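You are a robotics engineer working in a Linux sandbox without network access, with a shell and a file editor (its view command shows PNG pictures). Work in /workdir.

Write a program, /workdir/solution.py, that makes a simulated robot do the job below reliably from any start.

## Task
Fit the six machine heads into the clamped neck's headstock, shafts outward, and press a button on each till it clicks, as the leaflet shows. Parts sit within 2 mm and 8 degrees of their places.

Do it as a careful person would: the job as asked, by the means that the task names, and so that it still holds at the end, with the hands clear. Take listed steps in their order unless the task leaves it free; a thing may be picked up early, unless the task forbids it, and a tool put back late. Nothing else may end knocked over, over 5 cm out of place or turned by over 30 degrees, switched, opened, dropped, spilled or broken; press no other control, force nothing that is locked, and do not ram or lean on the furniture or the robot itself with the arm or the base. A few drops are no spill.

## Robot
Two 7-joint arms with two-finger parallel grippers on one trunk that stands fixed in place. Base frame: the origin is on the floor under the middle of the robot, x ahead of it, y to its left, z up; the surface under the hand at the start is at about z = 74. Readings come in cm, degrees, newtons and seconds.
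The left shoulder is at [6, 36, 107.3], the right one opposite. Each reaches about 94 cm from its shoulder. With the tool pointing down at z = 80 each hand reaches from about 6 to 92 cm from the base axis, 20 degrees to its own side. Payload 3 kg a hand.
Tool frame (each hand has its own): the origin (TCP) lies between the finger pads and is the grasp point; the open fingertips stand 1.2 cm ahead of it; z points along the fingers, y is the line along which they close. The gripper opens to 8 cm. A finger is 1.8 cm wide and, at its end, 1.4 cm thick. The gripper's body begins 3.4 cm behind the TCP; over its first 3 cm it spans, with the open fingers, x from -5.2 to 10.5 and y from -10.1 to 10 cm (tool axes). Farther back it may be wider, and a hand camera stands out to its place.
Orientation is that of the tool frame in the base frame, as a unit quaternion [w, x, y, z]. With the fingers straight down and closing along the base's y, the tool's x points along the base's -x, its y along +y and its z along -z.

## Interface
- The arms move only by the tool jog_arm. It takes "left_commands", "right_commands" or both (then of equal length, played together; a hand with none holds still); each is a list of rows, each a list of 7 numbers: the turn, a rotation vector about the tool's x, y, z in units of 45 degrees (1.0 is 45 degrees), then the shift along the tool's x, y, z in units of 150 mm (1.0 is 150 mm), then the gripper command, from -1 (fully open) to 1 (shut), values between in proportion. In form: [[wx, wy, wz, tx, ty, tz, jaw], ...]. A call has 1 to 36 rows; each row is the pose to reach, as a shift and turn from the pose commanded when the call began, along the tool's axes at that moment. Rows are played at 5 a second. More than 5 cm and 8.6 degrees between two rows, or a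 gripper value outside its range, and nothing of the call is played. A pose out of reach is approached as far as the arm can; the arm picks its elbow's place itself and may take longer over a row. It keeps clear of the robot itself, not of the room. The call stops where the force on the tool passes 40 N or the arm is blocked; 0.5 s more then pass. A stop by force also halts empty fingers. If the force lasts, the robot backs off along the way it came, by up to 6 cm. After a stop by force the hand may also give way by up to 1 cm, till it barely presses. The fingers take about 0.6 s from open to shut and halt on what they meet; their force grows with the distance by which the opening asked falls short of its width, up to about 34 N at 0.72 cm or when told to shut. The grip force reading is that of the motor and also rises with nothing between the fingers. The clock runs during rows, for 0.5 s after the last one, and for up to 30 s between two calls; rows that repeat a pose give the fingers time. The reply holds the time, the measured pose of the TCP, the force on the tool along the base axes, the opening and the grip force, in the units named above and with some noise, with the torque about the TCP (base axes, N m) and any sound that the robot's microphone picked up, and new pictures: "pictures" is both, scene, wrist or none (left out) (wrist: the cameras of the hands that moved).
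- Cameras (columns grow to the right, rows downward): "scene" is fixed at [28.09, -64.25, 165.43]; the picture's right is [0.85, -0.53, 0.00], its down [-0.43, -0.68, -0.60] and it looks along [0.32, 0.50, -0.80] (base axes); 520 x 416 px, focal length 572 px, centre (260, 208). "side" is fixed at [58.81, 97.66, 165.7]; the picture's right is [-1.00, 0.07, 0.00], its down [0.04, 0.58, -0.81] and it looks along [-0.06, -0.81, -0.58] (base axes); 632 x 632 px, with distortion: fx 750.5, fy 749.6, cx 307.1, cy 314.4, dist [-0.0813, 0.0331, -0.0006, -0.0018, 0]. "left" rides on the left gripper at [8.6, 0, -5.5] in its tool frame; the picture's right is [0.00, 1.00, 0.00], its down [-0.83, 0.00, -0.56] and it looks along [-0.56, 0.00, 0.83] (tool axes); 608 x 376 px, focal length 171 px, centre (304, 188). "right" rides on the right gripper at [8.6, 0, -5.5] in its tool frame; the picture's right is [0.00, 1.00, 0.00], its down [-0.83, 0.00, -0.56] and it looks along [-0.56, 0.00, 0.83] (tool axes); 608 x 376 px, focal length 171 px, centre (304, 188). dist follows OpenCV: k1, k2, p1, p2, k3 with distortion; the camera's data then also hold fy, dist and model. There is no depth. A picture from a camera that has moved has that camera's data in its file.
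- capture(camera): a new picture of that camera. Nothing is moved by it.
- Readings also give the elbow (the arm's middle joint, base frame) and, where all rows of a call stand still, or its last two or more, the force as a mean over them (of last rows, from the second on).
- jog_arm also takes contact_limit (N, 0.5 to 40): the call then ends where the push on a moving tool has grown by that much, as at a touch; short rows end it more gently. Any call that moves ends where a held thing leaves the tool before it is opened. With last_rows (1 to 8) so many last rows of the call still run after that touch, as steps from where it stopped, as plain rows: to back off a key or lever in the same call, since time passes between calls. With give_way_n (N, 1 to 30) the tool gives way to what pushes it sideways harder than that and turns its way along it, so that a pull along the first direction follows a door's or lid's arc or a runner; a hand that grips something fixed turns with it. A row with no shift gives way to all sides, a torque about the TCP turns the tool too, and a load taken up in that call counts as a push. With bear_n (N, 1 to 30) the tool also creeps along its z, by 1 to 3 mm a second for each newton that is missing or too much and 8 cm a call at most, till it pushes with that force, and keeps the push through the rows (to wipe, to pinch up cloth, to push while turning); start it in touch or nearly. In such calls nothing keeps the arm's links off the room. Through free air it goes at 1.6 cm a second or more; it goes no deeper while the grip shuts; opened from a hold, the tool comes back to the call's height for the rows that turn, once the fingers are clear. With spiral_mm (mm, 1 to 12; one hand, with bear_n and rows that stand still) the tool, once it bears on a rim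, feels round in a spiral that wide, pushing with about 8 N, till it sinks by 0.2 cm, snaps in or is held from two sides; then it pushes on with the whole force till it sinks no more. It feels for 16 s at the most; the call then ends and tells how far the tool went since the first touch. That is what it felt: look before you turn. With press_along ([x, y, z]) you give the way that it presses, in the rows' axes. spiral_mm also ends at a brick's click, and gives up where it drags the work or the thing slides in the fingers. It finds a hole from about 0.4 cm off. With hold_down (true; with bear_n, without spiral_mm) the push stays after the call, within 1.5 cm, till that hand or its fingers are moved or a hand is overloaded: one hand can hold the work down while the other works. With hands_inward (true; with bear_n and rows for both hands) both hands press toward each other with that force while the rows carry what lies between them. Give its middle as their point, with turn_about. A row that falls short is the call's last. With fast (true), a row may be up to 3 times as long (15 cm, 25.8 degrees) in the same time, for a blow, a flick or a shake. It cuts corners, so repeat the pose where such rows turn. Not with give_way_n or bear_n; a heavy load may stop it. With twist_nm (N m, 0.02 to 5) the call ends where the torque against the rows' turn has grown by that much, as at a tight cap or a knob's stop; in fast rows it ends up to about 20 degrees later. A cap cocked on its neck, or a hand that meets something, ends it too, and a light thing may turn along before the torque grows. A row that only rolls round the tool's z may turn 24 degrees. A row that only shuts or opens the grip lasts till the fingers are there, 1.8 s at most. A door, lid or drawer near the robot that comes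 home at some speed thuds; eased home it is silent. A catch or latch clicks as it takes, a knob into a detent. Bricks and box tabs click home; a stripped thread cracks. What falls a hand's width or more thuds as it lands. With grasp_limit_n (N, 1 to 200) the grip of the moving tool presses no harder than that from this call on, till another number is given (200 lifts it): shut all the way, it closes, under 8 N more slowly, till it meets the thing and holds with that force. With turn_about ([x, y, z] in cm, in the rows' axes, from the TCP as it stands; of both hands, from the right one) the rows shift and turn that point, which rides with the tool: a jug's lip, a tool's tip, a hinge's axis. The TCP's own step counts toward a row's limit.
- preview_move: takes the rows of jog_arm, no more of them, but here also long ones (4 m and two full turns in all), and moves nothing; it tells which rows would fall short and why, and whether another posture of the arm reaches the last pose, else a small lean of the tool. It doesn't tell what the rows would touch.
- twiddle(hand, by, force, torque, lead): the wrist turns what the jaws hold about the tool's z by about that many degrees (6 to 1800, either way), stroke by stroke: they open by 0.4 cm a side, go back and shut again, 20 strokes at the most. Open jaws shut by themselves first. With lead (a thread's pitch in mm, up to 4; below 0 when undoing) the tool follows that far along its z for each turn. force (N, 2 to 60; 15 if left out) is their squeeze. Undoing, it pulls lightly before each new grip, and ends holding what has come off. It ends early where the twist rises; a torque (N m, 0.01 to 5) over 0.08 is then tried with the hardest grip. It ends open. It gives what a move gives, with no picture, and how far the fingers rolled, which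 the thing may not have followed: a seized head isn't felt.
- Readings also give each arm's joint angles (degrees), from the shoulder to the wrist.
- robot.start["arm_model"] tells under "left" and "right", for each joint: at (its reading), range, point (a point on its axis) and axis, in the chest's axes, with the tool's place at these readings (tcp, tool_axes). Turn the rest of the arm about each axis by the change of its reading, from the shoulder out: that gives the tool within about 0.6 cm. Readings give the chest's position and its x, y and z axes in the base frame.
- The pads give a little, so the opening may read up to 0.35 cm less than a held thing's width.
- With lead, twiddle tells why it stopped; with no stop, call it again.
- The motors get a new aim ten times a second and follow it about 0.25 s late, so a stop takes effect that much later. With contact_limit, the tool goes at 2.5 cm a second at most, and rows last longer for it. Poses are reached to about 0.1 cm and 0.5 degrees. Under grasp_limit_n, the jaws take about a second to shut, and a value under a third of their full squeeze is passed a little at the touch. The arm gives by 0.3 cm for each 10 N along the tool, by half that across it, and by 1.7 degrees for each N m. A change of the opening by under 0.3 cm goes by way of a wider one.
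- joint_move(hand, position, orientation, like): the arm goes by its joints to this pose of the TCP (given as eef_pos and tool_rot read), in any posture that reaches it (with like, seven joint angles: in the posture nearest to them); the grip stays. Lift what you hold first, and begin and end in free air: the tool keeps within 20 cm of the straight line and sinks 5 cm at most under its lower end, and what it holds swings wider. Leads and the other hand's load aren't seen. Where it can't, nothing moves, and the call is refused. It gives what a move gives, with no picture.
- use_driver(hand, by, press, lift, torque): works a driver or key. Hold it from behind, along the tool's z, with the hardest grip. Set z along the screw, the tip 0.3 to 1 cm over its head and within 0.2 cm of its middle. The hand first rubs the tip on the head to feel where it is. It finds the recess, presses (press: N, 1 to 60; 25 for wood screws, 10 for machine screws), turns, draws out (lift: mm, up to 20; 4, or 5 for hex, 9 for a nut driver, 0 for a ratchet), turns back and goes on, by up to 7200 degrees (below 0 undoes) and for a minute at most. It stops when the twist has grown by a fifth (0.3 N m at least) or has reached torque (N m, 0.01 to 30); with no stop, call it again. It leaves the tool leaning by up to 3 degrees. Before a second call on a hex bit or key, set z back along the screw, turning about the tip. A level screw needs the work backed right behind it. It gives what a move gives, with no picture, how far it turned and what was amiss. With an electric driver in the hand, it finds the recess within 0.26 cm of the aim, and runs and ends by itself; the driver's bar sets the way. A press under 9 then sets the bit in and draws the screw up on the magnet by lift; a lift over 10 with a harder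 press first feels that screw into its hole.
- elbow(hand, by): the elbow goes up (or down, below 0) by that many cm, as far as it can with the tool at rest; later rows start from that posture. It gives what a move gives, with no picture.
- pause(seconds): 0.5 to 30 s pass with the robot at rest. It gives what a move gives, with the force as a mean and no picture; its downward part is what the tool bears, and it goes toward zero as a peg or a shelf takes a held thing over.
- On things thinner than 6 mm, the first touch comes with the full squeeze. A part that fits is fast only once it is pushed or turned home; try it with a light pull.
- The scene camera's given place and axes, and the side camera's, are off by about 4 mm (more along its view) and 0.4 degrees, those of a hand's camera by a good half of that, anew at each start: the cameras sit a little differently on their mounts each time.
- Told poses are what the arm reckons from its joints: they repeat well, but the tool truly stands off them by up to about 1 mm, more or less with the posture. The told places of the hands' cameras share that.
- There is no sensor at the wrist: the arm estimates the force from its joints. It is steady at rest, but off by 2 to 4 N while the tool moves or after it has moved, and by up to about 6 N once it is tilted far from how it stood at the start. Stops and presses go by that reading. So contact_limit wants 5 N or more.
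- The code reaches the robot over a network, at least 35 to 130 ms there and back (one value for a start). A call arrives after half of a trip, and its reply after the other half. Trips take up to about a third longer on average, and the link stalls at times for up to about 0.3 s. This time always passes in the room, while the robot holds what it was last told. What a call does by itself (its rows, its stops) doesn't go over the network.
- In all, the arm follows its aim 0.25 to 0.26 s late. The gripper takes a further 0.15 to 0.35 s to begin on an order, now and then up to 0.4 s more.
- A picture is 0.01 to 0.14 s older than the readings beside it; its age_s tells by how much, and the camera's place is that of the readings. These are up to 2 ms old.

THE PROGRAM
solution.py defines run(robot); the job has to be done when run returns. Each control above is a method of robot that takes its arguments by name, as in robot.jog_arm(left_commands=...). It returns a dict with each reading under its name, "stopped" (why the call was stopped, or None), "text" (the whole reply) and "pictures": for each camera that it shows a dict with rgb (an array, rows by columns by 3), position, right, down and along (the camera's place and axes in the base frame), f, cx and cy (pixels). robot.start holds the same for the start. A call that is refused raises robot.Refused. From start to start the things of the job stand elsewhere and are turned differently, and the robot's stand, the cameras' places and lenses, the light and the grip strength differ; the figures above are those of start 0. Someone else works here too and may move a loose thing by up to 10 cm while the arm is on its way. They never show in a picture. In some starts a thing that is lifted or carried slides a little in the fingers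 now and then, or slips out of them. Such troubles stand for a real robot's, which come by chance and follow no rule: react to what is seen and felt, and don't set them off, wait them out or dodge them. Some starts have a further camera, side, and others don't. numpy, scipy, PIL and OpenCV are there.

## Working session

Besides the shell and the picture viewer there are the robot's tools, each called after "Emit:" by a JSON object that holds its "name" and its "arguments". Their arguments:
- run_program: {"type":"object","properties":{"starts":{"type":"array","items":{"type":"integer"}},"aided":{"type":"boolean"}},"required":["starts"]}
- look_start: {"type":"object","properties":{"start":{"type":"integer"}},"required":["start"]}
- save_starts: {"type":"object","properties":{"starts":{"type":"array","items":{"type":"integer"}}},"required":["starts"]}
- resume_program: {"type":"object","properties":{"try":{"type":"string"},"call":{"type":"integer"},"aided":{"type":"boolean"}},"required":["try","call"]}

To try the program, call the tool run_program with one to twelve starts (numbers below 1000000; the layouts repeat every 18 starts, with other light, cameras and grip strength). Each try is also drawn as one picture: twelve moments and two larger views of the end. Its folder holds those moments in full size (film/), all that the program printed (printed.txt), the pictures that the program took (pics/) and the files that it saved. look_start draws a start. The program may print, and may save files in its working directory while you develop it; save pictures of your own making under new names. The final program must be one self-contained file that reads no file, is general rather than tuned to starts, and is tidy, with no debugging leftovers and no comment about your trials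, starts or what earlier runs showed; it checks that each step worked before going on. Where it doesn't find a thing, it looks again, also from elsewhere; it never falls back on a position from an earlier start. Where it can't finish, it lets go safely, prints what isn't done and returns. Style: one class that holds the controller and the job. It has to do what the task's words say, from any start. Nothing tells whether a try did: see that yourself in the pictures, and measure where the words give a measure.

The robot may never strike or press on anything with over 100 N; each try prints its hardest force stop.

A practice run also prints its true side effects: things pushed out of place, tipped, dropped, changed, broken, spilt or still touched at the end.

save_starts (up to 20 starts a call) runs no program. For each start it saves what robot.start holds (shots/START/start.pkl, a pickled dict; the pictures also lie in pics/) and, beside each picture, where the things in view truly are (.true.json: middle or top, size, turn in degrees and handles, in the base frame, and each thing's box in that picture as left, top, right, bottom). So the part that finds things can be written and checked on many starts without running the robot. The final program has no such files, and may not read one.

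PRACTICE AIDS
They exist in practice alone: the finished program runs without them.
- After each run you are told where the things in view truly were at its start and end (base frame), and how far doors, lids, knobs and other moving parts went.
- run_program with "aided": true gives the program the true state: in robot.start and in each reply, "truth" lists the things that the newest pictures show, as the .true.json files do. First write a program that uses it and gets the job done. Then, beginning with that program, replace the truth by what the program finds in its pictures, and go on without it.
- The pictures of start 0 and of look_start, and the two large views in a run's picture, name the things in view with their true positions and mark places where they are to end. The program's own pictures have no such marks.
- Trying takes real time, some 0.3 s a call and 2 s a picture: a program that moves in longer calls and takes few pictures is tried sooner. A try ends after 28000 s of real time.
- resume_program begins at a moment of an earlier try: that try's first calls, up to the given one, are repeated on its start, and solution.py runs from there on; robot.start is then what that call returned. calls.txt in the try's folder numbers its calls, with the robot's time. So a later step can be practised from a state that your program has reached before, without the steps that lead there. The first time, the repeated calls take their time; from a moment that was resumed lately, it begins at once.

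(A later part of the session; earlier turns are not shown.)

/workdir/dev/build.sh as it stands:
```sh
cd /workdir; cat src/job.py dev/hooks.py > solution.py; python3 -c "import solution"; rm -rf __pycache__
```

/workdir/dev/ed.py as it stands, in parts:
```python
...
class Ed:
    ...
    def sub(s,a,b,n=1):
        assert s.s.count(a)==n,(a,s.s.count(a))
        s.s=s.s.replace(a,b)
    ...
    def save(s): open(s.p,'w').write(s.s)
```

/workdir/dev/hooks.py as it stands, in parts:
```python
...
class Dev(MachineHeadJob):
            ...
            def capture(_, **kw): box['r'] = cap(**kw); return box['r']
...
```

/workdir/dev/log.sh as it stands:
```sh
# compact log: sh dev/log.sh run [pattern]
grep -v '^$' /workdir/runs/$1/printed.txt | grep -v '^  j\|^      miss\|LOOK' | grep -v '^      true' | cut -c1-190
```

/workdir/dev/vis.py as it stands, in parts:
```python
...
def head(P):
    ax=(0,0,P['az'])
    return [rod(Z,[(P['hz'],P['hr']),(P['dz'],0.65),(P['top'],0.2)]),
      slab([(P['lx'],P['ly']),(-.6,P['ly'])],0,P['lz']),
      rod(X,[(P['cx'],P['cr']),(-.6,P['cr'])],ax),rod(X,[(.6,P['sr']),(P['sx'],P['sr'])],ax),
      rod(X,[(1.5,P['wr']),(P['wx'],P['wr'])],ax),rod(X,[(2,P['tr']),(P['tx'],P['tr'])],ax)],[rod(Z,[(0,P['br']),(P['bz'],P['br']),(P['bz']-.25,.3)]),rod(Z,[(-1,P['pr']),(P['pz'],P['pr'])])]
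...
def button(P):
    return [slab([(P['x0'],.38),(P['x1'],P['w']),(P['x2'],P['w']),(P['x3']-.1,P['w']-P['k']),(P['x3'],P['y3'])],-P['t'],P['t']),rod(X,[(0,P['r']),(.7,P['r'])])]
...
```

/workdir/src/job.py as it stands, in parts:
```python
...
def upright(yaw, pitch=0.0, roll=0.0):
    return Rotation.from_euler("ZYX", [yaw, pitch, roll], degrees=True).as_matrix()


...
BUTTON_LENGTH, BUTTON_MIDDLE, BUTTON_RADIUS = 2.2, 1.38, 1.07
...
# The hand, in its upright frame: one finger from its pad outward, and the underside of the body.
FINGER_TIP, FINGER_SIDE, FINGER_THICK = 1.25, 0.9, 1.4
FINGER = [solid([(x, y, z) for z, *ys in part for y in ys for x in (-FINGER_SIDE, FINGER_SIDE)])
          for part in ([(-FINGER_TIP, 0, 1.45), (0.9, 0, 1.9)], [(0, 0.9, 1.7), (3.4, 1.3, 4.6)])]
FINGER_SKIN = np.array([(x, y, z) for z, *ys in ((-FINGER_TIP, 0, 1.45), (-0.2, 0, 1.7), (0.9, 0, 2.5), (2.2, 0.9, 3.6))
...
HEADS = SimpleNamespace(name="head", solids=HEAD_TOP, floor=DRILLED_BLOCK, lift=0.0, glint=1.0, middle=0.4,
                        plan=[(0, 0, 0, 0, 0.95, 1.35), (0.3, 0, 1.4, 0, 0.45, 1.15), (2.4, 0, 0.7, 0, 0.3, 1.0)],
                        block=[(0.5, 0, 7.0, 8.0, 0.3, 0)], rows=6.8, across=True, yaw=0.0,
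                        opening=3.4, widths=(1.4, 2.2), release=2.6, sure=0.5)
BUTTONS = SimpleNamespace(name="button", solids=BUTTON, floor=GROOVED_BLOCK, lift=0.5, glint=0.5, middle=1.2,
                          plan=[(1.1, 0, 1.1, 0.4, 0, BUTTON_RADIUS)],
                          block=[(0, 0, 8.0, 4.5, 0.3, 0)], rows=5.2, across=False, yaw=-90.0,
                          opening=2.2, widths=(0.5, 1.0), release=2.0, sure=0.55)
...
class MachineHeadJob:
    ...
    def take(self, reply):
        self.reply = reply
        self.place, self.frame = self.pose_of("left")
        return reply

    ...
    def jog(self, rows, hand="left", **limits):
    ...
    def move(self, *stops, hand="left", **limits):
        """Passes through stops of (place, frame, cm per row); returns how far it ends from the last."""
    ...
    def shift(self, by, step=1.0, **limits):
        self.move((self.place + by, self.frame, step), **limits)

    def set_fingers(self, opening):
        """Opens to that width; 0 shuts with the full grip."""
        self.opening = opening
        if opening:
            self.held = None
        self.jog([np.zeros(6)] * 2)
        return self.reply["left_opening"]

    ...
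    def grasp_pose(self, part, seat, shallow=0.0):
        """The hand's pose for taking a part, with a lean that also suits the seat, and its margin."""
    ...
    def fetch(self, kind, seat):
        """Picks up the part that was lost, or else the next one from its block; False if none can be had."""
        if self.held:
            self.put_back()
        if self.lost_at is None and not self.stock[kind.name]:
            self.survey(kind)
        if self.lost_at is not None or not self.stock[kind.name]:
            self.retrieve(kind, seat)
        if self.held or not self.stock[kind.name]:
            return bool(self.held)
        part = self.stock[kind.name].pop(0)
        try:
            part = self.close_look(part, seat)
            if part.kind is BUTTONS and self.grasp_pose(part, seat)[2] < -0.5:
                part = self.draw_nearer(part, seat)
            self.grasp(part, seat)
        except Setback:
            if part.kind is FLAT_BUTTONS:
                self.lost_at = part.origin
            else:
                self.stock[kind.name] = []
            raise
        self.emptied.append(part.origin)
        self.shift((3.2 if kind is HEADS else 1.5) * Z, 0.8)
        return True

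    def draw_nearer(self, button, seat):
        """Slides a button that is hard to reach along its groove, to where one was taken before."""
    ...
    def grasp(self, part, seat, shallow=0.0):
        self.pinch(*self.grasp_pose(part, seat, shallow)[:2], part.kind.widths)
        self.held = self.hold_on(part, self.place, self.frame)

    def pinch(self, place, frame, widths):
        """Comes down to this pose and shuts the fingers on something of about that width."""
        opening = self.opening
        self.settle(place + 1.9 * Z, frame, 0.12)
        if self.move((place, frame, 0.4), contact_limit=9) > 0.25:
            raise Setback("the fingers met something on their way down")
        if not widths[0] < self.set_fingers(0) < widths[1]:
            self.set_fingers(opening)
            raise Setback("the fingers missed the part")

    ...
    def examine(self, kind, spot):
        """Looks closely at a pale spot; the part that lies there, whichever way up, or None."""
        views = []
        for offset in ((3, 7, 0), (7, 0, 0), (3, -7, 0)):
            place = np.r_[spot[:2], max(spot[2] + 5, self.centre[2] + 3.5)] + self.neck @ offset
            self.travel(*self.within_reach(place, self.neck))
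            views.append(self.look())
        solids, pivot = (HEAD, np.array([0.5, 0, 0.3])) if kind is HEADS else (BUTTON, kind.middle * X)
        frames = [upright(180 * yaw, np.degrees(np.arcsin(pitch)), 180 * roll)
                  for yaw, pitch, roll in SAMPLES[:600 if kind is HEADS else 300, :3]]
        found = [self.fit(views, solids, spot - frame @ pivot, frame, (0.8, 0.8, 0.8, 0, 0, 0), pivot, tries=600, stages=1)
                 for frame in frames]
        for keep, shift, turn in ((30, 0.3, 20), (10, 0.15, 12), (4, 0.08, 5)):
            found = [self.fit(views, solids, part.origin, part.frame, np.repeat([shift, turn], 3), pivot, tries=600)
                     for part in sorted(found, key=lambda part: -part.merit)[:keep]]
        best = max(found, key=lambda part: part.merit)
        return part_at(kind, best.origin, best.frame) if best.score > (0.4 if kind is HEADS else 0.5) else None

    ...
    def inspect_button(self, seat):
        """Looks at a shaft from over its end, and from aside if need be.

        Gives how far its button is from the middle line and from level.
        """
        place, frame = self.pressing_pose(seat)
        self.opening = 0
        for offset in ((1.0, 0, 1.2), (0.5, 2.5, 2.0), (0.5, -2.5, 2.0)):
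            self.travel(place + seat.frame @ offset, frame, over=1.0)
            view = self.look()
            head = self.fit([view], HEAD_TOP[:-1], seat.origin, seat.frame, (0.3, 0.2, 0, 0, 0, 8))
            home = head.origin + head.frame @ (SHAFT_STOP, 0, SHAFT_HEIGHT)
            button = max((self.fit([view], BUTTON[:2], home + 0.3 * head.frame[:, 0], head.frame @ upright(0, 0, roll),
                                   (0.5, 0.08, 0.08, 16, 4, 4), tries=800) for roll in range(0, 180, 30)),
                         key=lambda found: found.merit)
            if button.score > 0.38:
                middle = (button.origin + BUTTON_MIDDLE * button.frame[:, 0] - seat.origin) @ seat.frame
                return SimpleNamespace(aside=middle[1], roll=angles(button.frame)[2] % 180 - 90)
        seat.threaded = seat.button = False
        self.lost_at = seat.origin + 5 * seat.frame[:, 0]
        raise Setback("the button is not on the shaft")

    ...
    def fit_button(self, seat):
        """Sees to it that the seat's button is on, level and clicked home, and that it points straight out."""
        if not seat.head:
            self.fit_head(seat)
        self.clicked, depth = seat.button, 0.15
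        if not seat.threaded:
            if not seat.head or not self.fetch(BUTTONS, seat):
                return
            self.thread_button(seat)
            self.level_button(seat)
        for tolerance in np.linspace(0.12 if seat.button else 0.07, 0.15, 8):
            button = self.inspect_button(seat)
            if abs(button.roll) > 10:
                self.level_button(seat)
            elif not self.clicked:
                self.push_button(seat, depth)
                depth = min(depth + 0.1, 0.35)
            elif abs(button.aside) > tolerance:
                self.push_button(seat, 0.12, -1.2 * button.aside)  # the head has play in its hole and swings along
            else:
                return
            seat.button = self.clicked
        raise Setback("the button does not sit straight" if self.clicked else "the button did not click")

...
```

Emit:
{"name": "resume_program", "arguments": {"try": "021_start3", "call": 276, "aided": true}}

```text
start 3: the program ran to its end; ended at 504 s after 6 calls; force stops 0; side effects: mh key2 is still touched; picture: runs/025_start3/film.png
truly, at the start (base frame, cm): machine head middle [42.3, 17.3, 76.6], turned -65.0 degrees; machine head middle [44.5, 12.6, 76.6], turned -65.0 degrees; machine head middle [46.7, 7.9, 76.6], turned -65.0 degrees; machine head middle [48.4, 20.2, 76.6], turned -65.0 degrees; machine head middle [50.7, 15.5, 76.6], turned -65.0 degrees; machine head middle [52.9, 10.8, 76.6], turned -65.0 degrees; tuning button middle [64.4, 20.4, 76.3], turned -105.0 degrees; tuning button middle [63.1, 15.4, 76.3], turned -105.0 degrees; tuning button middle [61.8, 10.3, 76.3], turned -105.0 degrees; tuning button middle [69.4, 19.1, 76.3], turned -105.0 degrees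; tuning button middle [68.1, 14.0, 76.3], turned -105.0 degrees; tuning button middle [66.8, 9.0, 76.3], turned -105.0 degrees; drilled walnut block middle [47.7, 14.1, 75.6], turned -65.0 degrees; grooved walnut block middle [65.6, 14.7, 74.9], turned -105.0 degrees
truly, at the end (base frame, cm): machine head middle [68.9, -11.1, 79.6], turned -94.0 degrees; machine head middle [68.9, -7.0, 79.6], turned -89.0 degrees; machine head middle [62.5, -7.0, 79.6], turned 91.0 degrees; machine head middle [68.9, -3.0, 79.6], turned -91.0 degrees; machine head middle [62.5, -11.0, 79.6], turned 90.0 degrees; machine head middle [62.5, -3.0, 79.6], turned 90.0 degrees; tuning button middle [71.4, -11.3, 80.9], turned -94.0 degrees; tuning button middle [71.4, -7.0, 80.9], turned -89.0 degrees; tuning button middle [61.8, 10.3, 77.2], turned -130.0 degrees; tuning button middle [84.1, 12.4, 75.2], turned -53.0 degrees; tuning button middle [68.6, 13.9, 76.7], turned -109.0 degrees; tuning button middle [66.9, 9.1, 77.1], turned -109.0 degrees; grooved walnut block middle [65.9, 14.3, 75.4], turned -109.0 degrees; drilled walnut block middle [47.7, 14.1, 75.6], turned -65.0 degrees; leaflet middle [94.7, 1.6, 87.3], turned -89.0 degrees
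start 499.3 [61.74 10.01 77.45] [-105.3, 0.1, 0.5] F [1.2, -0.9, 0.9] [0.1, 0.06, -0.22] op 0.78 0
      [([61.9, 10.3, 76.3], -139.0, 88, [75.2, 77.5]), ([84.1, 12.4, 75.2], -53.0, 92, [74.0, 76.4]), ([69.0, 13.3, 76.3], -76.0, 90, [75.2, 77.4]), ([66.8, 8.6, 76.3], -76.0, 90, [75.2, 77.4]), ([66.4, 14.0, 74.9], -115.0, 0, [74.0, 75.8])]
up 500.3 [61.72 10.02 77.59] [-105.3, 0.1, 0.4] F [0.4, -0.6, -0.7] [0.06, 0.17, -0.17] op 0.77 0
      [([61.8, 10.4, 76.4], -137.0, 88, [75.3, 77.6]), ([84.1, 12.4, 75.2], -53.0, 92, [74.0, 76.4]), ([68.9, 13.3, 76.4], -115.0, 89, [75.3, 77.5]), ([66.8, 8.6, 76.4], -115.0, 89, [75.3, 77.5]), ([66.4, 14.0, 75.0], -115.0, 1, [74.0, 75.9])]
up 501.2 [61.72 10.02 77.77] [-105.3, 0.1, 0.5] F [0.1, -0.4, -0.7] [0.07, 0.1, -0.32] op 0.77 0
      [([61.8, 10.3, 76.6], -149.0, 89, [75.5, 77.7]), ([84.1, 12.4, 75.2], -53.0, 92, [74.0, 76.4]), ([68.6, 13.8, 76.4], -124.0, 89, [75.3, 77.6]), ([66.9, 9.0, 76.5], -124.0, 89, [75.4, 77.6]), ([66.0, 14.3, 75.1], -110.0, 1, [74.0, 76.1])]
up 502.2 [61.73 10.   77.96] [-105.3, 0.1, 0.5] F [0.0, 0.1, -1.5] [-0.04, 0.15, -0.12] op 0.77 0
      [([61.8, 10.3, 76.8], -149.0, 89, [75.7, 77.9]), ([84.1, 12.4, 75.2], -53.0, 92, [74.0, 76.4]), ([68.6, 13.9, 76.5], -120.0, 88, [75.4, 77.7]), ([66.9, 9.0, 76.7], -120.0, 88, [75.5, 77.8]), ([66.0, 14.3, 75.2], -110.0, 2, [74.0, 76.3])]
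up 503.3 [61.76 10.   78.21] [-105.3, 0.1, 0.5] F [-0.7, 0.2, -1.5] [0.14, 0.06, -0.24] op 0.77 0
      [([61.8, 10.3, 77.0], -134.0, 89, [75.9, 78.2]), ([84.1, 12.4, 75.2], -53.0, 92, [74.0, 76.4]), ([68.6, 13.9, 76.7], -109.0, 87, [75.5, 77.8]), ([66.9, 9.1, 76.9], -109.0, 87, [75.8, 78.1]), ([66.0, 14.3, 75.3], -109.0, 3, [74.0, 76.6])]
up 504.2 [61.74 10.   78.36] [-105.3, 0.1, 0.4] F [-0.3, -0.4, -1.6] [0.04, 0.18, -0.23] op 0.77 0
      [([61.8, 10.3, 77.2], -130.0, 89, [76.1, 78.3]), ([84.1, 12.4, 75.2], -53.0, 92, [74.0, 76.4]), ([68.6, 13.9, 76.7], -109.0, 87, [75.6, 77.9]), ([66.9, 9.1, 77.1], -109.0, 87, [75.9, 78.2]), ([65.9, 14.3, 75.4], -109.0, 3, [74.0, 76.8])]
```

```bash
cd /workdir && grep -n "def grasp" -A32 dev/job_ctx4.py | sed -n 1,90p; grep -n "def set_fingers" -A8 dev/job_ctx4.py; grep -n "def jog" -A14 dev/job_ctx4.py
```

```text
478:    def grasp_pose(self, kind, part, seat, shallow=0.0):
479-        """The hand's pose for taking a part, with a lean that also suits the seat, and its margin."""
480-        yaw = angles(part.frame)[0]
481-
482-        def pose(pitch, roll):
483-            frame, up = upright(yaw, pitch, roll), upright(yaw, 0, roll)[:, 2]
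484-            if kind is HEADS:
485-                place = part.origin + 0.7 * Z + 0.75 * frame[:, 2]
486-            else:
487-                foot = part.origin + part.frame @ (BUTTON_MIDDLE, 0, -BUTTON_RADIUS)
488-                place = foot + (1.52 + shallow) * up + 0.6 * frame[:, 2]
489-            short = self.centre[2] + kind.floor + 0.2 + self.finger_drop(frame, kind.opening) - place[2]
490-            return place + max(short, 0) * up, frame
491-
492-        def at_seat(pitch):
493-            place, frame = pose(pitch, 0)
494-            hold = SimpleNamespace(origin=(part.origin - place) @ frame, frame=upright(0, -pitch))
495-            if kind is HEADS:
496-                return self.margin(*self.hand_for(hold, seat.origin, seat.frame))
497-            return self.threading_pose(hold, seat.origin + seat.frame @ (SHAFT_END + 0.5, 0, SHAFT_HEIGHT), seat.frame)[2]
498-
499-        rolls = (0,) if kind is HEADS else range(-12, 13, 2)
500-        return self.lean(pose, range(-18, 22, 3), rolls, at_seat)
501-
502-    @staticmethod
503-    def hand_for(hold, origin, frame):
504-        """The hand's pose that brings the part, held like this, to this pose."""
505-        hand = frame @ hold.frame.T
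506-        return origin - hand @ hold.origin, hand
507-
508-    def close_look(self, kind, guess, seat):
509-        """Measures a listed part's pose from beside and above it."""
510-        for _ in range(3):
--
557:    def grasp(self, kind, part, seat, shallow=0.0):
558-        place, frame, _ = self.grasp_pose(kind, part, seat, shallow)
559-        self.settle(place + 1.9 * Z, frame, 0.12)
560-        if self.move((place, frame, 0.4), contact_limit=9) > 0.25:
561-            raise Setback(f"the fingers met something on the way to the {kind.name}")
562-        if not kind.widths[0] < self.set_fingers(0) < kind.widths[1]:
563-            self.set_fingers(kind.opening)
564-            raise Setback(f"the fingers missed the {kind.name}")
565-        self.held = SimpleNamespace(origin=(part.origin - self.place) @ self.frame * (1, 0, 1),
566-                                    frame=upright(0, -angles(self.frame)[1]))
567-
568-    # ------------------------------------------------------------------ heads
569-
570-    def head_in_hand(self):
571-        """Measures how the head lies in the fingers now: it may have turned, tipped or slid down."""
572-        origin, frame = self.place + self.frame @ self.held.origin, self.frame @ self.held.frame
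573-        head = self.fit_turned([self.look()], HEAD, origin - 0.3 * frame[:, 2], frame, (-24, -12, 0, 12, 24),
574-                               (0.25, 0, 0.8, 0, 12, 8), SHAFT_HEIGHT * Z, pull=0.05 * np.r_[X, 0, 0, 0])
575-        if head.score > 0.25:
576-            self.held = SimpleNamespace(origin=(head.origin - self.place) @ self.frame, frame=self.frame.T @ head.frame)
577-
578-    def head_in_seat(self, seat):
579-        """Looks at a seat from above; the head in it, or None."""
580-        head = self.fit_turned([self.look()], HEAD_TOP, seat.origin, seat.frame, (-30, -15, 0, 15, 30),
581-                               (0.6, 0.3, 0, 0, 0, 9), tries=800)
582-        return head if head.score > 0.35 else None
583-
584-    def lower_head(self, seat):
585-        """Brings the held head down into its hole, lets go and rises; False if the post meets the wood."""
586-        place, frame = self.hand_for(self.held, seat.origin + 0.1 * Z, seat.frame)
587-        place[2] = max(place[2], seat.origin[2] + 0.15 + self.finger_drop(frame, 2.6))
588-        self.move((place, frame, 0.25), contact_limit=8)
589-        if self.place[2] - place[2] > 1.2:
159:    def set_fingers(self, opening):
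160-        """Opens to that width; 0 shuts with the full grip."""
161-        self.opening = opening
162-        if opening:
163-            self.held = None
164-        self.jog([np.zeros(6)] * 2)
165-        return self.reply["left_opening"]
166-
167-    def travel(self, place, frame):
116:    def jog(self, rows, hand="left", **limits):
117-        jaw = 1 - self.opening / 4 if hand == "left" else -1.0
118-        self.take(self.robot.jog_arm(**{hand + "_commands": [[*map(float, row), jaw] for row in rows]}, **limits))
119-        for sound in re.findall(r"\b(snap|pop)\b", self.reply["text"]):
120-            self.clicked = sound == "snap"
121-        if self.held and self.reply["left_opening"] < 0.3 or "left the tool" in (self.reply["stopped"] or ""):
122-            self.held = None
123-            raise Setback("the part slipped out of the fingers")
124-        if self.reply["stopped"] and "contact_limit" not in limits:
125-            raise Setback(f"the arm was stopped: {self.reply['stopped']}")
126-
127-    def move(self, *stops, hand="left", **limits):
128-        """Passes through stops of (place, frame, cm per row); returns how far it ends from the last."""
129-        place, frame = self.pose_of(hand)
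130-        turn, track = angles(frame), []
```

```bash
cd /workdir && cat > dev/exp5.py <<'E'


def run(robot):
    robot.start.setdefault('chest position', [0, 0, 107.3])
    job = MachineHeadJob(robot); job.opening = 2.2
    job.take(robot.capture(camera='scene') | {k: v for k, v in robot.start.items() if k.startswith('left_') or k == 't'})
    rng = np.random.default_rng(1)
    def state():
        tr = job.reply['truth']
        b = [t for t in tr if 'grooved' in t['name']][0]
        k = min((t for t in tr if 'button' in t['name']), key=lambda t: norm(t['centre'] - job.place))
        return np.r_[b['centre'][:2], b['yaw']], np.array(k['centre']), k['tilt']
    out = {5: [], 200: []}
    for i in range(240):
        limit = (5, 200)[i % 2]
        b, k, tilt = state()
        if abs(k[2] - 76.3) > 0.15 or abs(tilt - 90) > 6: print('button gone', k, tilt); break
        dy, dyaw = rng.uniform(-.1, .1), rng.uniform(-1.5, 1.5)
        yaw = b[2] + dyaw + np.clip(-105 - b[2], -.5, .5)
        frame = upright(yaw, 0, rng.uniform(-.6, .6))
        place = np.r_[k[:2], 77.42] + frame @ (0.28, dy, 0)
        job.move((place, frame, 1.0))
        b0 = state()[0]; t0 = job.reply['t']
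        job.opening = 0; job.jog([np.zeros(6)] * 2, grasp_limit_n=limit)
        b1, _, tilt = state(); op = job.reply['left_opening']; t1 = job.reply['t']
        job.set_fingers(2.2)
        d = b1 - b0; out[limit].append(np.r_[norm(d[:2]), abs(d[2]), t1 - t0, op])
        if norm(d[:2]) > .25 or abs(d[2]) > 2.5: print(i, limit, 'EVENT', d.round(1), 'dy %.2f dyaw %.1f' % (dy, dyaw), tilt, op)
    for k, v in out.items(): print(k, len(v), np.mean(v, 0).round(2), np.max(v, 0).round(2), np.min(v, 0).round(2))
E
cat src/job.py dev/exp5.py > solution.py
```

```text
(no output)
```

Emit:
{"name": "resume_program", "arguments": {"try": "021_start3", "call": 275, "aided": true}}

```text
start 3: the program ran to its end; ended at 1444 s after 721 calls; force stops 0; side effects: none; picture: runs/026_start3/film.png
truly, at the start (base frame, cm): machine head middle [42.3, 17.3, 76.6], turned -65.0 degrees; machine head middle [44.5, 12.6, 76.6], turned -65.0 degrees; machine head middle [46.7, 7.9, 76.6], turned -65.0 degrees; machine head middle [48.4, 20.2, 76.6], turned -65.0 degrees; machine head middle [50.7, 15.5, 76.6], turned -65.0 degrees; machine head middle [52.9, 10.8, 76.6], turned -65.0 degrees; tuning button middle [64.4, 20.4, 76.3], turned -105.0 degrees; tuning button middle [63.1, 15.4, 76.3], turned -105.0 degrees; tuning button middle [61.8, 10.3, 76.3], turned -105.0 degrees; tuning button middle [69.4, 19.1, 76.3], turned -105.0 degrees; tuning button middle [68.1, 14.0, 76.3], turned -105.0 degrees; tuning button middle [66.8, 9.0, 76.3], turned -105.0 degrees; drilled walnut block middle [47.7, 14.1, 75.6], turned -65.0 degrees; grooved walnut block middle [65.6, 14.7, 74.9], turned -105.0 degrees
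truly, at the end (base frame, cm): machine head middle [68.9, -11.1, 79.6], turned -94.0 degrees; machine head middle [68.9, -7.0, 79.6], turned -89.0 degrees; machine head middle [62.5, -7.0, 79.6], turned 91.0 degrees; machine head middle [68.9, -3.0, 79.6], turned -91.0 degrees; machine head middle [62.5, -11.0, 79.6], turned 90.0 degrees; machine head middle [62.5, -3.0, 79.6], turned 90.0 degrees; tuning button middle [71.4, -11.3, 80.9], turned -94.0 degrees; tuning button middle [71.4, -7.0, 80.9], turned -89.0 degrees; tuning button middle [56.9, 12.1, 76.3], turned -106.0 degrees; tuning button middle [64.3, 20.0, 76.3], turned -106.0 degrees; tuning button middle [63.1, 15.1, 76.3], turned -106.0 degrees; tuning button middle [61.7, 10.2, 76.3], turned -106.0 degrees; grooved walnut block middle [60.6, 16.2, 74.9], turned -104.0 degrees; drilled walnut block middle [44.9, 15.0, 75.6], turned -68.0 degrees; leaflet middle [94.7, 1.6, 87.3], turned -89.0 degrees
5 120 [0.03 0.04 2.07 0.78] [0.2 1.  2.5 0.8] [0.   0.   1.9  0.77]
200 120 [0.03 0.09 1.35 0.77] [0.2  2.   1.8  0.77] [0.   0.   1.1  0.77]
```

```bash
cd /workdir/dev && cat ed.py && cp ../src/job.py job_ctx5.py && python3 - <<'E'
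from ed import Ed
e=Ed()
e.sub('''    def set_fingers(self, opening):
        """Opens to that width; 0 shuts with the full grip."""''','''    def set_fingers(self, opening, force=FULL_GRIP):
        """Opens to that width; 0 shuts with that force."""''')
e.sub('''        self.jog([np.zeros(6)] * 2)
        return self.reply["left_opening"]''','''        self.jog([np.zeros(6)] * 2, grasp_limit_n=force)
        return self.reply["left_opening"]''')
e.sub('''FINGER_TIP, FINGER_SIDE, FINGER_THICK = 1.25, 0.9, 1.4
''','''FINGER_TIP, FINGER_SIDE, FINGER_THICK = 1.25, 0.9, 1.4
LIGHT_GRIP, FULL_GRIP = 5, 200
''')
e.sub('''        self.shift((3.2 if kind is HEADS else 1.5) * Z, 0.8)
        return True
''','''        self.shift((3.2 if kind is HEADS else 1.5) * Z, 0.8)
        self.set_fingers(0)
        return True
''')
e.sub('''        self.pinch(*self.grasp_pose(part, seat, shallow)[:2], part.kind.widths)
''','''        """Takes hold of a part; lightly while it stands in a groove, where it could wedge."""
        place, frame, _ = self.grasp_pose(part, seat, shallow)
        self.pinch(place, frame, part.kind.widths, LIGHT_GRIP if part.kind is BUTTONS else FULL_GRIP)
''')
e.sub('''    def pinch(self, place, frame, widths):''','''    def pinch(self, place, frame, widths, force=FULL_GRIP):''')
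e.sub('''widths[0] < self.set_fingers(0) < widths[1]''','''widths[0] < self.set_fingers(0, force) < widths[1]''')
e.sub('''                middle = (button.origin + BUTTON_MIDDLE * button.frame[:, 0] - seat.origin) @ seat.frame''','''                middle = (button.origin + BUTTON_MIDDLE * button.frame[:, 0] - head.origin) @ seat.frame''')
e.sub('np.linspace(0.12 if seat.button else 0.07, 0.15, 8)','np.linspace(0.11 if seat.button else 0.07, 0.14, 8)')
e.sub('best.score > (0.4 if kind is HEADS else 0.5)','best.score > (0.4 if kind is HEADS else 0.54)')
e.save()
E
cd .. && sh dev/build.sh
```

```text
import re
P='/workdir/src/job.py'
class Ed:
    def __init__(s,p=P): s.p=p; s.s=open(p).read()
    def sub(s,a,b,n=1):
        assert s.s.count(a)==n,(a,s.s.count(a))
        s.s=s.s.replace(a,b)
    def between(s,a,b,new):
        i=s.s.index(a); j=s.s.index(b,i); s.s=s.s[:i]+new+s.s[j:]
    def save(s): open(s.p,'w').write(s.s)
```

Emit:
{"name": "run_program", "arguments": {"starts": [18,19,20,21,22,23]}}

```text
start 18: the program ran to its end; ended at 1777 s after 1126 calls; force stops 0; side effects: none; picture: runs/027_start18/film.png
truly, at the start (base frame, cm): machine head middle [49.3, 24.9, 76.6], turned -106.0 degrees; machine head middle [47.9, 19.9, 76.6], turned -106.0 degrees; machine head middle [46.5, 14.9, 76.6], turned -106.0 degrees; machine head middle [55.8, 23.1, 76.6], turned -106.0 degrees; machine head middle [54.4, 18.1, 76.6], turned -106.0 degrees; machine head middle [53.0, 13.1, 76.6], turned -106.0 degrees; tuning button middle [78.5, 18.0, 76.3], turned -88.0 degrees; tuning button middle [78.7, 12.8, 76.3], turned -88.0 degrees; tuning button middle [78.9, 7.6, 76.3], turned -88.0 degrees; tuning button middle [83.7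, 18.2, 76.3], turned -88.0 degrees; tuning button middle [83.9, 13.0, 76.3], turned -88.0 degrees; tuning button middle [84.1, 7.8, 76.3], turned -88.0 degrees; drilled walnut block middle [51.2, 19.0, 75.6], turned -106.0 degrees; leaflet middle [80.5, -23.8, 87.3], turned -91.0 degrees
truly, at the end (base frame, cm): machine head middle [63.9, -11.0, 79.6], turned -89.0 degrees; machine head middle [63.9, -6.9, 79.6], turned -86.0 degrees; machine head middle [63.9, -3.0, 79.6], turned -89.0 degrees; machine head middle [57.5, -11.0, 79.6], turned 90.0 degrees; machine head middle [57.5, -7.0, 79.6], turned 90.0 degrees; machine head middle [57.5, -3.0, 79.6], turned 91.0 degrees; tuning button middle [66.4, -10.9, 80.9], turned 91.0 degrees; tuning button middle [66.5, -6.7, 80.9], turned 94.0 degrees; tuning button middle [78.2, 6.6, 76.2], turned 10.0 degrees; tuning button middle [83.0, 18.1, 76.2], turned 2.0 degrees; tuning button middle [83.9, 13.0, 76.3], turned -88.0 degrees; tuning button middle [84.2, 7.8, 76.3], turned -88.0 degrees; drilled walnut block middle [51.2, 19.0, 75.6], turned -106.0 degrees

start 19: the program ran to its end; ended at 616 s after 363 calls; force stops 0; side effects: none; picture: runs/027_start19/film.png
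truly, at the start (base frame, cm): machine head middle [49.6, 30.6, 76.6], turned -106.0 degrees; machine head middle [48.1, 25.6, 76.6], turned -106.0 degrees; machine head middle [46.7, 20.6, 76.6], turned -106.0 degrees; machine head middle [56.1, 28.7, 76.6], turned -106.0 degrees; machine head middle [54.6, 23.7, 76.6], turned -106.0 degrees; machine head middle [53.2, 18.7, 76.6], turned -106.0 degrees; tuning button middle [66.4, 30.3, 76.3], turned -100.0 degrees; tuning button middle [65.6, 25.2, 76.3], turned -100.0 degrees; tuning button middle [64.7, 20.1, 76.3], turned -100.0 degrees; tuning button middle [71.6, 29.5, 76.3], turned -100.0 degrees; tuning button middle [70.7, 24.3, 76.3], turned -100.0 degrees; tuning button middle [69.8, 19.2, 76.3], turned -100.0 degrees; drilled walnut block middle [51.5, 24.6, 75.6], turned -106.0 degrees; grooved walnut block middle [68.1, 24.8, 74.9], turned -100.0 degrees
truly, at the end (base frame, cm): machine head middle [68.9, 7.0, 79.6], turned -90.0 degrees; machine head middle [68.9, -1.0, 79.6], turned -90.0 degrees; machine head middle [68.9, 3.0, 79.6], turned -89.0 degrees; machine head middle [62.5, 7.0, 79.6], turned 90.0 degrees; machine head middle [62.5, -1.0, 79.6], turned 91.0 degrees; machine head middle [62.5, 3.0, 79.6], turned 90.0 degrees; tuning button middle [71.4, 7.0, 80.9], turned 90.0 degrees; tuning button middle [71.4, -1.0, 80.9], turned 90.0 degrees; tuning button middle [71.4, 3.1, 80.9], turned 91.0 degrees; tuning button middle [60.0, 3.0, 80.9], turned 90.0 degrees; tuning button middle [60.0, -1.1, 80.9], turned 91.0 degrees; tuning button middle [60.0, 7.0, 80.9], turned 90.0 degrees; drilled walnut block middle [51.5, 24.6, 75.6], turned -106.0 degrees; grooved walnut block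 middle [68.1, 24.8, 74.9], turned -99.0 degrees

start 20: the program ran to its end; ended at 735 s after 424 calls; force stops 0; side effects: none; picture: runs/027_start20/film.png
truly, at the start (base frame, cm): machine head middle [49.6, 14.0, 76.6], turned -115.0 degrees; machine head middle [47.4, 9.3, 76.6], turned -115.0 degrees; machine head middle [45.2, 4.6, 76.6], turned -115.0 degrees; machine head middle [55.7, 11.2, 76.6], turned -115.0 degrees; machine head middle [53.6, 6.5, 76.6], turned -115.0 degrees; machine head middle [51.4, 1.7, 76.6], turned -115.0 degrees; tuning button middle [67.4, 19.1, 76.3], turned -96.0 degrees; tuning button middle [66.9, 13.9, 76.3], turned -96.0 degrees; tuning button middle [66.3, 8.7, 76.3], turned -96.0 degrees; tuning button middle [72.5, 18.6, 76.3], turned -96.0 degrees; tuning button middle [72.0, 13.4, 76.3], turned -96.0 degrees; tuning button middle [71.5, 8.2, 76.3], turned -96.0 degrees; drilled walnut block middle [50.6, 7.9, 75.6], turned -115.0 degrees
truly, at the end (base frame, cm): machine head middle [63.9, -16.0, 79.6], turned -89.0 degrees; machine head middle [63.9, -12.0, 79.6], turned -89.0 degrees; machine head middle [63.9, -8.0, 79.6], turned -90.0 degrees; machine head middle [57.5, -16.0, 79.6], turned 89.0 degrees; machine head middle [57.5, -12.0, 79.6], turned 90.0 degrees; machine head middle [57.5, -8.0, 79.6], turned 89.0 degrees; tuning button middle [66.4, -15.9, 80.9], turned 91.0 degrees; tuning button middle [66.4, -11.9, 80.9], turned 91.0 degrees; tuning button middle [66.4, -8.0, 80.9], turned 90.0 degrees; tuning button middle [55.0, -15.9, 80.9], turned 89.0 degrees; tuning button middle [55.0, -12.0, 80.9], turned 90.0 degrees; tuning button middle [55.0, -8.0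, 80.9], turned -91.0 degrees; drilled walnut block middle [50.6, 7.9, 75.6], turned -115.0 degrees; grooved walnut block middle [69.5, 13.7, 74.9], turned -96.0 degrees

start 21: the program ran to its end; ended at 576 s after 339 calls; force stops 0; side effects: none; picture: runs/027_start21/film.png
truly, at the start (base frame, cm): machine head middle [42.3, 17.3, 76.6], turned -65.0 degrees; machine head middle [44.5, 12.6, 76.6], turned -65.0 degrees; machine head middle [46.7, 7.9, 76.6], turned -65.0 degrees; machine head middle [48.4, 20.2, 76.6], turned -65.0 degrees; machine head middle [50.7, 15.5, 76.6], turned -65.0 degrees; machine head middle [52.9, 10.8, 76.6], turned -65.0 degrees; tuning button middle [64.4, 20.4, 76.3], turned -105.0 degrees; tuning button middle [63.1, 15.4, 76.3], turned -105.0 degrees; tuning button middle [61.8, 10.3, 76.3], turned -105.0 degrees; tuning button middle [69.4, 19.1, 76.3], turned -105.0 degrees; tuning button middle [68.1, 14.0, 76.3], turned -105.0 degrees; tuning button middle [66.8, 9.0, 76.3], turned -105.0 degrees; drilled walnut block middle [47.7, 14.1, 75.6], turned -65.0 degrees; grooved walnut block middle [65.6, 14.7, 74.9], turned -105.0 degrees
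truly, at the end (base frame, cm): machine head middle [68.9, -11.0, 79.6], turned -91.0 degrees; machine head middle [68.9, -7.0, 79.6], turned -90.0 degrees; machine head middle [62.5, -7.0, 79.6], turned 90.0 degrees; machine head middle [68.9, -3.0, 79.6], turned -90.0 degrees; machine head middle [62.5, -11.0, 79.6], turned 90.0 degrees; machine head middle [62.5, -3.0, 79.6], turned 91.0 degrees; tuning button middle [71.4, -11.0, 80.9], turned 89.0 degrees; tuning button middle [71.4, -7.1, 80.9], turned 90.0 degrees; tuning button middle [71.4, -3.0, 80.9], turned 90.0 degrees; tuning button middle [60.0, -7.0, 80.9], turned 90.0 degrees; tuning button middle [60.0, -11.0, 80.9], turned 90.0 degrees; tuning button middle [60.0, -3.0, 80.9], turned 91.0 degrees; drilled walnut block middle [47.7, 14.1, 75.6], turned -65.0 degrees; grooved walnut block middle [65.6, 14.7, 74.9], turned -105.0 degrees

start 22: the program ran to its end; ended at 561 s after 320 calls; force stops 0; side effects: none; picture: runs/027_start22/film.png
truly, at the start (base frame, cm): machine head middle [48.9, 14.6, 76.6], turned -110.0 degrees; machine head middle [47.1, 9.8, 76.6], turned -110.0 degrees; machine head middle [45.3, 4.9, 76.6], turned -110.0 degrees; machine head middle [55.3, 12.3, 76.6], turned -110.0 degrees; machine head middle [53.5, 7.4, 76.6], turned -110.0 degrees; machine head middle [51.6, 2.5, 76.6], turned -110.0 degrees; tuning button middle [72.6, 22.9, 76.3], turned -92.0 degrees; tuning button middle [72.5, 17.7, 76.3], turned -92.0 degrees; tuning button middle [72.3, 12.5, 76.3], turned -92.0 degrees; tuning button middle [77.8, 22.7, 76.3], turned -92.0 degrees; tuning button middle [77.7, 17.5, 76.3], turned -92.0 degrees; tuning button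 middle [77.5, 12.3, 76.3], turned -92.0 degrees; drilled walnut block middle [50.3, 8.5, 75.6], turned -110.0 degrees
truly, at the end (base frame, cm): machine head middle [68.9, -6.0, 79.6], turned -89.0 degrees; machine head middle [68.9, -2.0, 79.6], turned -90.0 degrees; machine head middle [68.9, 2.0, 79.6], turned -90.0 degrees; machine head middle [62.5, -6.0, 79.6], turned 90.0 degrees; machine head middle [62.5, -2.0, 79.6], turned 90.0 degrees; machine head middle [62.5, 2.0, 79.6], turned 89.0 degrees; tuning button middle [71.4, -5.9, 80.9], turned 91.0 degrees; tuning button middle [71.4, -2.0, 80.9], turned 90.0 degrees; tuning button middle [71.4, 2.0, 80.9], turned 90.0 degrees; tuning button middle [60.0, -6.0, 80.9], turned 90.0 degrees; tuning button middle [60.0, -2.0, 80.9], turned 90.0 degrees; tuning button middle [60.0, 2.0, 80.9], turned 89.0 degrees; drilled walnut block middle [50.3, 8.5, 75.6], turned -110.0 degrees; grooved walnut block middle [75.0, 17.6, 74.9], turned -92.0 degrees

start 23: the program ran to its end; ended at 570 s after 337 calls; force stops 0; side effects: none; picture: runs/027_start23/film.png
truly, at the start (base frame, cm): machine head middle [48.9, 14.4, 76.6], turned -94.0 degrees; machine head middle [48.5, 9.2, 76.6], turned -94.0 degrees; machine head middle [48.2, 4.0, 76.6], turned -94.0 degrees; machine head middle [55.6, 14.0, 76.6], turned -94.0 degrees; machine head middle [55.3, 8.8, 76.6], turned -94.0 degrees; machine head middle [55.0, 3.6, 76.6], turned -94.0 degrees; tuning button middle [75.0, 23.1, 76.3], turned -100.0 degrees; tuning button middle [74.0, 18.0, 76.3], turned -100.0 degrees; tuning button middle [73.1, 12.9, 76.3], turned -100.0 degrees; tuning button middle [80.1, 22.1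, 76.3], turned -100.0 degrees; tuning button middle [79.2, 17.0, 76.3], turned -100.0 degrees; tuning button middle [78.2, 11.9, 76.3], turned -100.0 degrees; leaflet middle [92.7, -16.3, 87.3], turned -94.0 degrees; drilled walnut block middle [52.0, 9.0, 75.6], turned -94.0 degrees
truly, at the end (base frame, cm): machine head middle [68.9, -6.0, 79.6], turned -91.0 degrees; machine head middle [68.9, -2.0, 79.6], turned -89.0 degrees; machine head middle [68.9, 2.0, 79.6], turned -90.0 degrees; machine head middle [62.5, -6.0, 79.6], turned 90.0 degrees; machine head middle [62.5, -2.0, 79.6], turned 90.0 degrees; machine head middle [62.5, 2.0, 79.6], turned 91.0 degrees; tuning button middle [71.4, -1.9, 80.9], turned 91.0 degrees; tuning button middle [71.4, -6.0, 80.9], turned 89.0 degrees; tuning button middle [71.4, 2.0, 80.9], turned 90.0 degrees; tuning button middle [60.0, -6.1, 80.9], turned 90.0 degrees; tuning button middle [60.0, -2.0, 80.9], turned 90.0 degrees; tuning button middle [60.0, 1.9, 80.9], turned 91.0 degrees; drilled walnut block middle [52.0, 9.0, 75.6], turned -94.0 degrees; grooved walnut block middle [76.6, 17.5, 74.9], turned -100.0 degrees
```

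```bash
cd /workdir; for s in 19 20 21 22 23; do grep -h '^far\|^near\|^Stopped\|^Not\|^All\|^END\|CRASH' runs/027_start$s/printed.txt; done; sh dev/log.sh 027_start18 | sed -n '/STEP fit_button far hole 1/,$p' | cut -c1-150 | head -90
```

```text
All six heads and buttons are fitted.
END [(1, 1), (1, 1), (1, 1), (1, 1), (1, 1), (1, 1)] t 615.8 cpu 24
far hole 1: the part slipped out of the fingers
near hole 3: the part slipped out of the fingers
All six heads and buttons are fitted.
END [(1, 1), (1, 1), (1, 1), (1, 1), (1, 1), (1, 1)] t 734.8 cpu 46
All six heads and buttons are fitted.
END [(1, 1), (1, 1), (1, 1), (1, 1), (1, 1), (1, 1)] t 575.8 cpu 22
All six heads and buttons are fitted.
END [(1, 1), (1, 1), (1, 1), (1, 1), (1, 1), (1, 1)] t 561.4 cpu 22
All six heads and buttons are fitted.
END [(1, 1), (1, 1), (1, 1), (1, 1), (1, 1), (1, 1)] t 570.0 cpu 21
STEP fit_button far hole 1 call 136
  FLIP [1.27, 1.08]
  FITT close_look<fetch 0.78 [0.02 0.1  0.   0.   0.   3.18] [-86.6   0.    0. ] 
  FIT close_look<fetch 0.80 [ 0.03 -0.    0.    0.    0.   -0.93] 
  FIT thread_button<fit_button 0.71 [ 0.01 -0.02  0.    0.    0.   -0.01] 
  FIT mouth_in_hand<thread_button 0.63 [0.07 0.01 0.24 0.   1.22 0.  ] 
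  FIT inspect_button<inspect_button 0.73 [ 0.04 -0.02  0.    0.    0.    0.33] 
  FIT inspect_button<inspect_button 0.64 [ 0.06 -0.06  0.    0.    0.    0.67] 
  FIT inspect_button<inspect_button 0.64 [0.03 0.   0.   0.   0.   0.18] 
  SHAFT far hole 1 [0.38, 0.38, 0.43] {'aside': -0.01, 'roll': -1.48} []
  FIT inspect_button<inspect_button 0.71 [-0.   -0.04  0.    0.    0.    0.53] 
  SHAFT far hole 1 [0.42] {'aside': 0.01, 'roll': 0.88} []
STEP fit_button far hole 2 call 169
  FLIP [1.23, 1.07]
  FITT close_look<fetch 0.77 [ 0.03 -0.08  0.    0.    0.    2.82] [-86.9   0.    0. ] 
  FIT close_look<fetch 0.82 [ 0.02 -0.01  0.    0.    0.   -1.01] 
  FIT thread_button<fit_button 0.70 [ 0.05 -0.06  0.    0.    0.    0.1 ] 
  FIT mouth_in_hand<thread_button 0.62 [ 0.04 -0.    0.25  0.    2.21  0.  ] 
  FIT inspect_button<inspect_button 0.72 [ 0.08 -0.06  0.    0.    0.   -1.06] 
  FIT inspect_button<inspect_button 0.67 [ 0.07 -0.09  0.    0.    0.   -1.72] 
  SHAFT far hole 2 [0.38, 0.41] {'aside': -0.21, 'roll': 20.79} []
  FIT inspect_button<inspect_button 0.73 [ 0.08 -0.05  0.    0.    0.   -2.22] 
  FIT inspect_button<inspect_button 0.68 [ 0.08 -0.12  0.    0.    0.   -2.5 ] 
  SHAFT far hole 2 [0.33, 0.42] {'aside': -0.29, 'roll': 18.63} []
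  FIT inspect_button<inspect_button 0.72 [ 0.07 -0.07  0.    0.    0.   -2.25] 
  FIT inspect_button<inspect_button 0.69 [ 0.1  -0.09  0.    0.    0.   -2.79] 
  SHAFT far hole 2 [0.33, 0.42] {'aside': -0.28, 'roll': 18.55} []
  FIT inspect_button<inspect_button 0.72 [ 0.09 -0.05  0.    0.    0.   -1.98] 
  FIT inspect_button<inspect_button 0.66 [ 0.11 -0.09  0.    0.    0.   -2.06] 
  SHAFT far hole 2 [0.38, 0.4] {'aside': -0.28, 'roll': 20.45} []
  FIT inspect_button<inspect_button 0.72 [ 0.08 -0.05  0.    0.    0.   -2.42] 
  FIT inspect_button<inspect_button 0.70 [ 0.1  -0.08  0.    0.    0.   -3.17] 
  SHAFT far hole 2 [0.35, 0.44] {'aside': -0.31, 'roll': 19.47} []
  FIT inspect_button<inspect_button 0.70 [ 0.09 -0.05  0.    0.    0.   -3.19] 
  FIT inspect_button<inspect_button 0.70 [ 0.08 -0.08  0.    0.    0.   -3.94] 
  SHAFT far hole 2 [0.35, 0.47] {'aside': -0.38, 'roll': 19.52} []
  FIT inspect_button<inspect_button 0.71 [ 0.06 -0.04  0.    0.    0.   -3.64] 
  FIT inspect_button<inspect_button 0.67 [ 0.07 -0.09  0.    0.    0.   -3.85] 
  SHAFT far hole 2 [0.37, 0.42] {'aside': -0.38, 'roll': 18.86} []
  FIT inspect_button<inspect_button 0.72 [ 0.09 -0.07  0.    0.    0.   -3.79] 
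  SHAFT far hole 2 [0.38] {'aside': -0.34, 'roll': 18.06} []
far hole 2: the button did not click
  FIT inspect_button<inspect_button 0.71 [ 0.06 -0.05  0.    0.    0.   -3.74] 
  SHAFT far hole 2 [0.41] {'aside': -0.34, 'roll': 19.9} []
  FIT inspect_button<inspect_button 0.71 [ 0.08 -0.04  0.    0.    0.   -3.92] 
  SHAFT far hole 2 [0.41] {'aside': -0.35, 'roll': 17.47} []
  FIT inspect_button<inspect_button 0.73 [ 0.1  -0.07  0.    0.    0.   -3.66] 
  FIT inspect_button<inspect_button 0.68 [ 0.09 -0.11  0.    0.    0.   -4.13] 
  SHAFT far hole 2 [0.36, 0.4] {'aside': -0.41, 'roll': 19.29} []
  FIT inspect_button<inspect_button 0.73 [ 0.07 -0.05  0.    0.    0.   -3.7 ] 
  FIT inspect_button<inspect_button 0.68 [ 0.1  -0.13  0.    0.    0.   -3.99] 
  FIT inspect_button<inspect_button 0.64 [ 0.09 -0.01  0.    0.    0.   -4.53] 
  SHAFT none [0.06, 0.23, 0.33, 0.33, 0.37, 0.26, 0.15, 0.26, 0.34, 0.34, 0.36, 0.22, 0.16, 0.18, 0.33, 0.31, 0.35, 0.26]
far hole 2: the button is not on the shaft
SIGHT []
SIGHT [[64.5, -29.7, 83.3]]
SIGHT []
SIGHT [[57.2, 0.6, 75.6], [64.3, 0.7, 75.7], [71.7, -2.6, 76.4], [75.0, -2.6, 81.8], [90.9, -11.3, 73.4], [90.4, -4.7, 73.8]]
EXAMINE button [10.95  4.39 -3.9 ] call 274
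  STRAYFIT False 0.38 [10.6   3.89 -5.47] [-15. -33. 166.] 
SIGHT [[57.0, 0.7, 75.6], [71.5, -2.6, 76.4], [64.8, -29.4, 82.9]]
SIGHT [[72.4, -44.4, 76.9]]
SIGHT [[64.5, -28.8, 83.2]]
far hole 2: no fallen button can be had
  FLIP [1.19, 1.05]
  FITT close_look<fetch 0.76 [0.3  0.11 0.   0.   0.   2.4 ] [-87.3   0.    0. ] 
  FIT close_look<fetch 0.76 [-0.02  0.01  0.    0.    0.   -0.92] 
  FIT thread_button<fit_button 0.51 [ 0.25 -0.1   0.    0.    0.   -5.74] 
  FIT mouth_in_hand<thread_button 0.40 [ 0.05 -0.    0.27  0.    1.73  0.  ] 
  FIT thread_button<fit_button 0.43 [ 0.27 -0.02  0.    0.    0.   -2.09] 
  FIT mouth_in_hand<thread_button 0.49 [ 0.09 -0.01  0.32  0.    0.37  0.  ] 
  FIT thread_button<fit_button 0.51 [ 0.3  -0.09  0.    0.    0.   -4.35] 
  FIT mouth_in_hand<thread_button 0.14 [ 0.02  0.09  0.05  0.   -1.11  0.  ] 
  FIT thread_button<fit_button 0.53 [ 0.18 -0.06  0.    0.    0.   -1.27] 
  FIT mouth_in_hand<thread_button 0.21 [ 0.03 -0.15  0.3   0.   -4.46  0.  ] 
  FIT thread_button<fit_button 0.62 [ 0.05 -0.06  0.    0.    0.   -1.69] 
  FIT mouth_in_hand<thread_button 0.17 [ 0.03 -0.07  0.3   0.   -3.15  0.  ] 
  FIT thread_button<fit_button 0.61 [ 0.04 -0.01  0.    0.    0.    0.44] 
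  FIT mouth_in_hand<thread_button 0.19 [ 0.03 -0.12  0.33  0.   -0.38  0.  ] 
  FIT thread_button<fit_button 0.65 [ 0.06 -0.01  0.    0.    0.    3.14] 
  FIT mouth_in_hand<thread_button 0.10 [-0.15  0.08 -0.6   0.   -6.    0.  ] 
far hole 2: the button does not go on to the shaft
  FLIP [1.1, 0.93]
  FITT close_look<fetch 0.74 [ 0.86 -0.01  0.    0.    0.   -0.47] [-88.7   0.    0. ] 
  FIT close_look<fetch 0.81 [0.03 0.02 0.   0.   0.   0.84] 
far hole 2: something is in the way in front of the shaft
  FLIP [0.29, 0.51]
  FITT close_look<fetch 0.35 [  0.09   1.1    0.     0.     0.   -12.  ] [80.1  0.   0. ] 
  FITT close_look<fetch 0.39 [-0.62  0.12  0.    0.    0.    1.65] [9.8 0.  0. ] 
far hole 2: the button is no longer where it was
```

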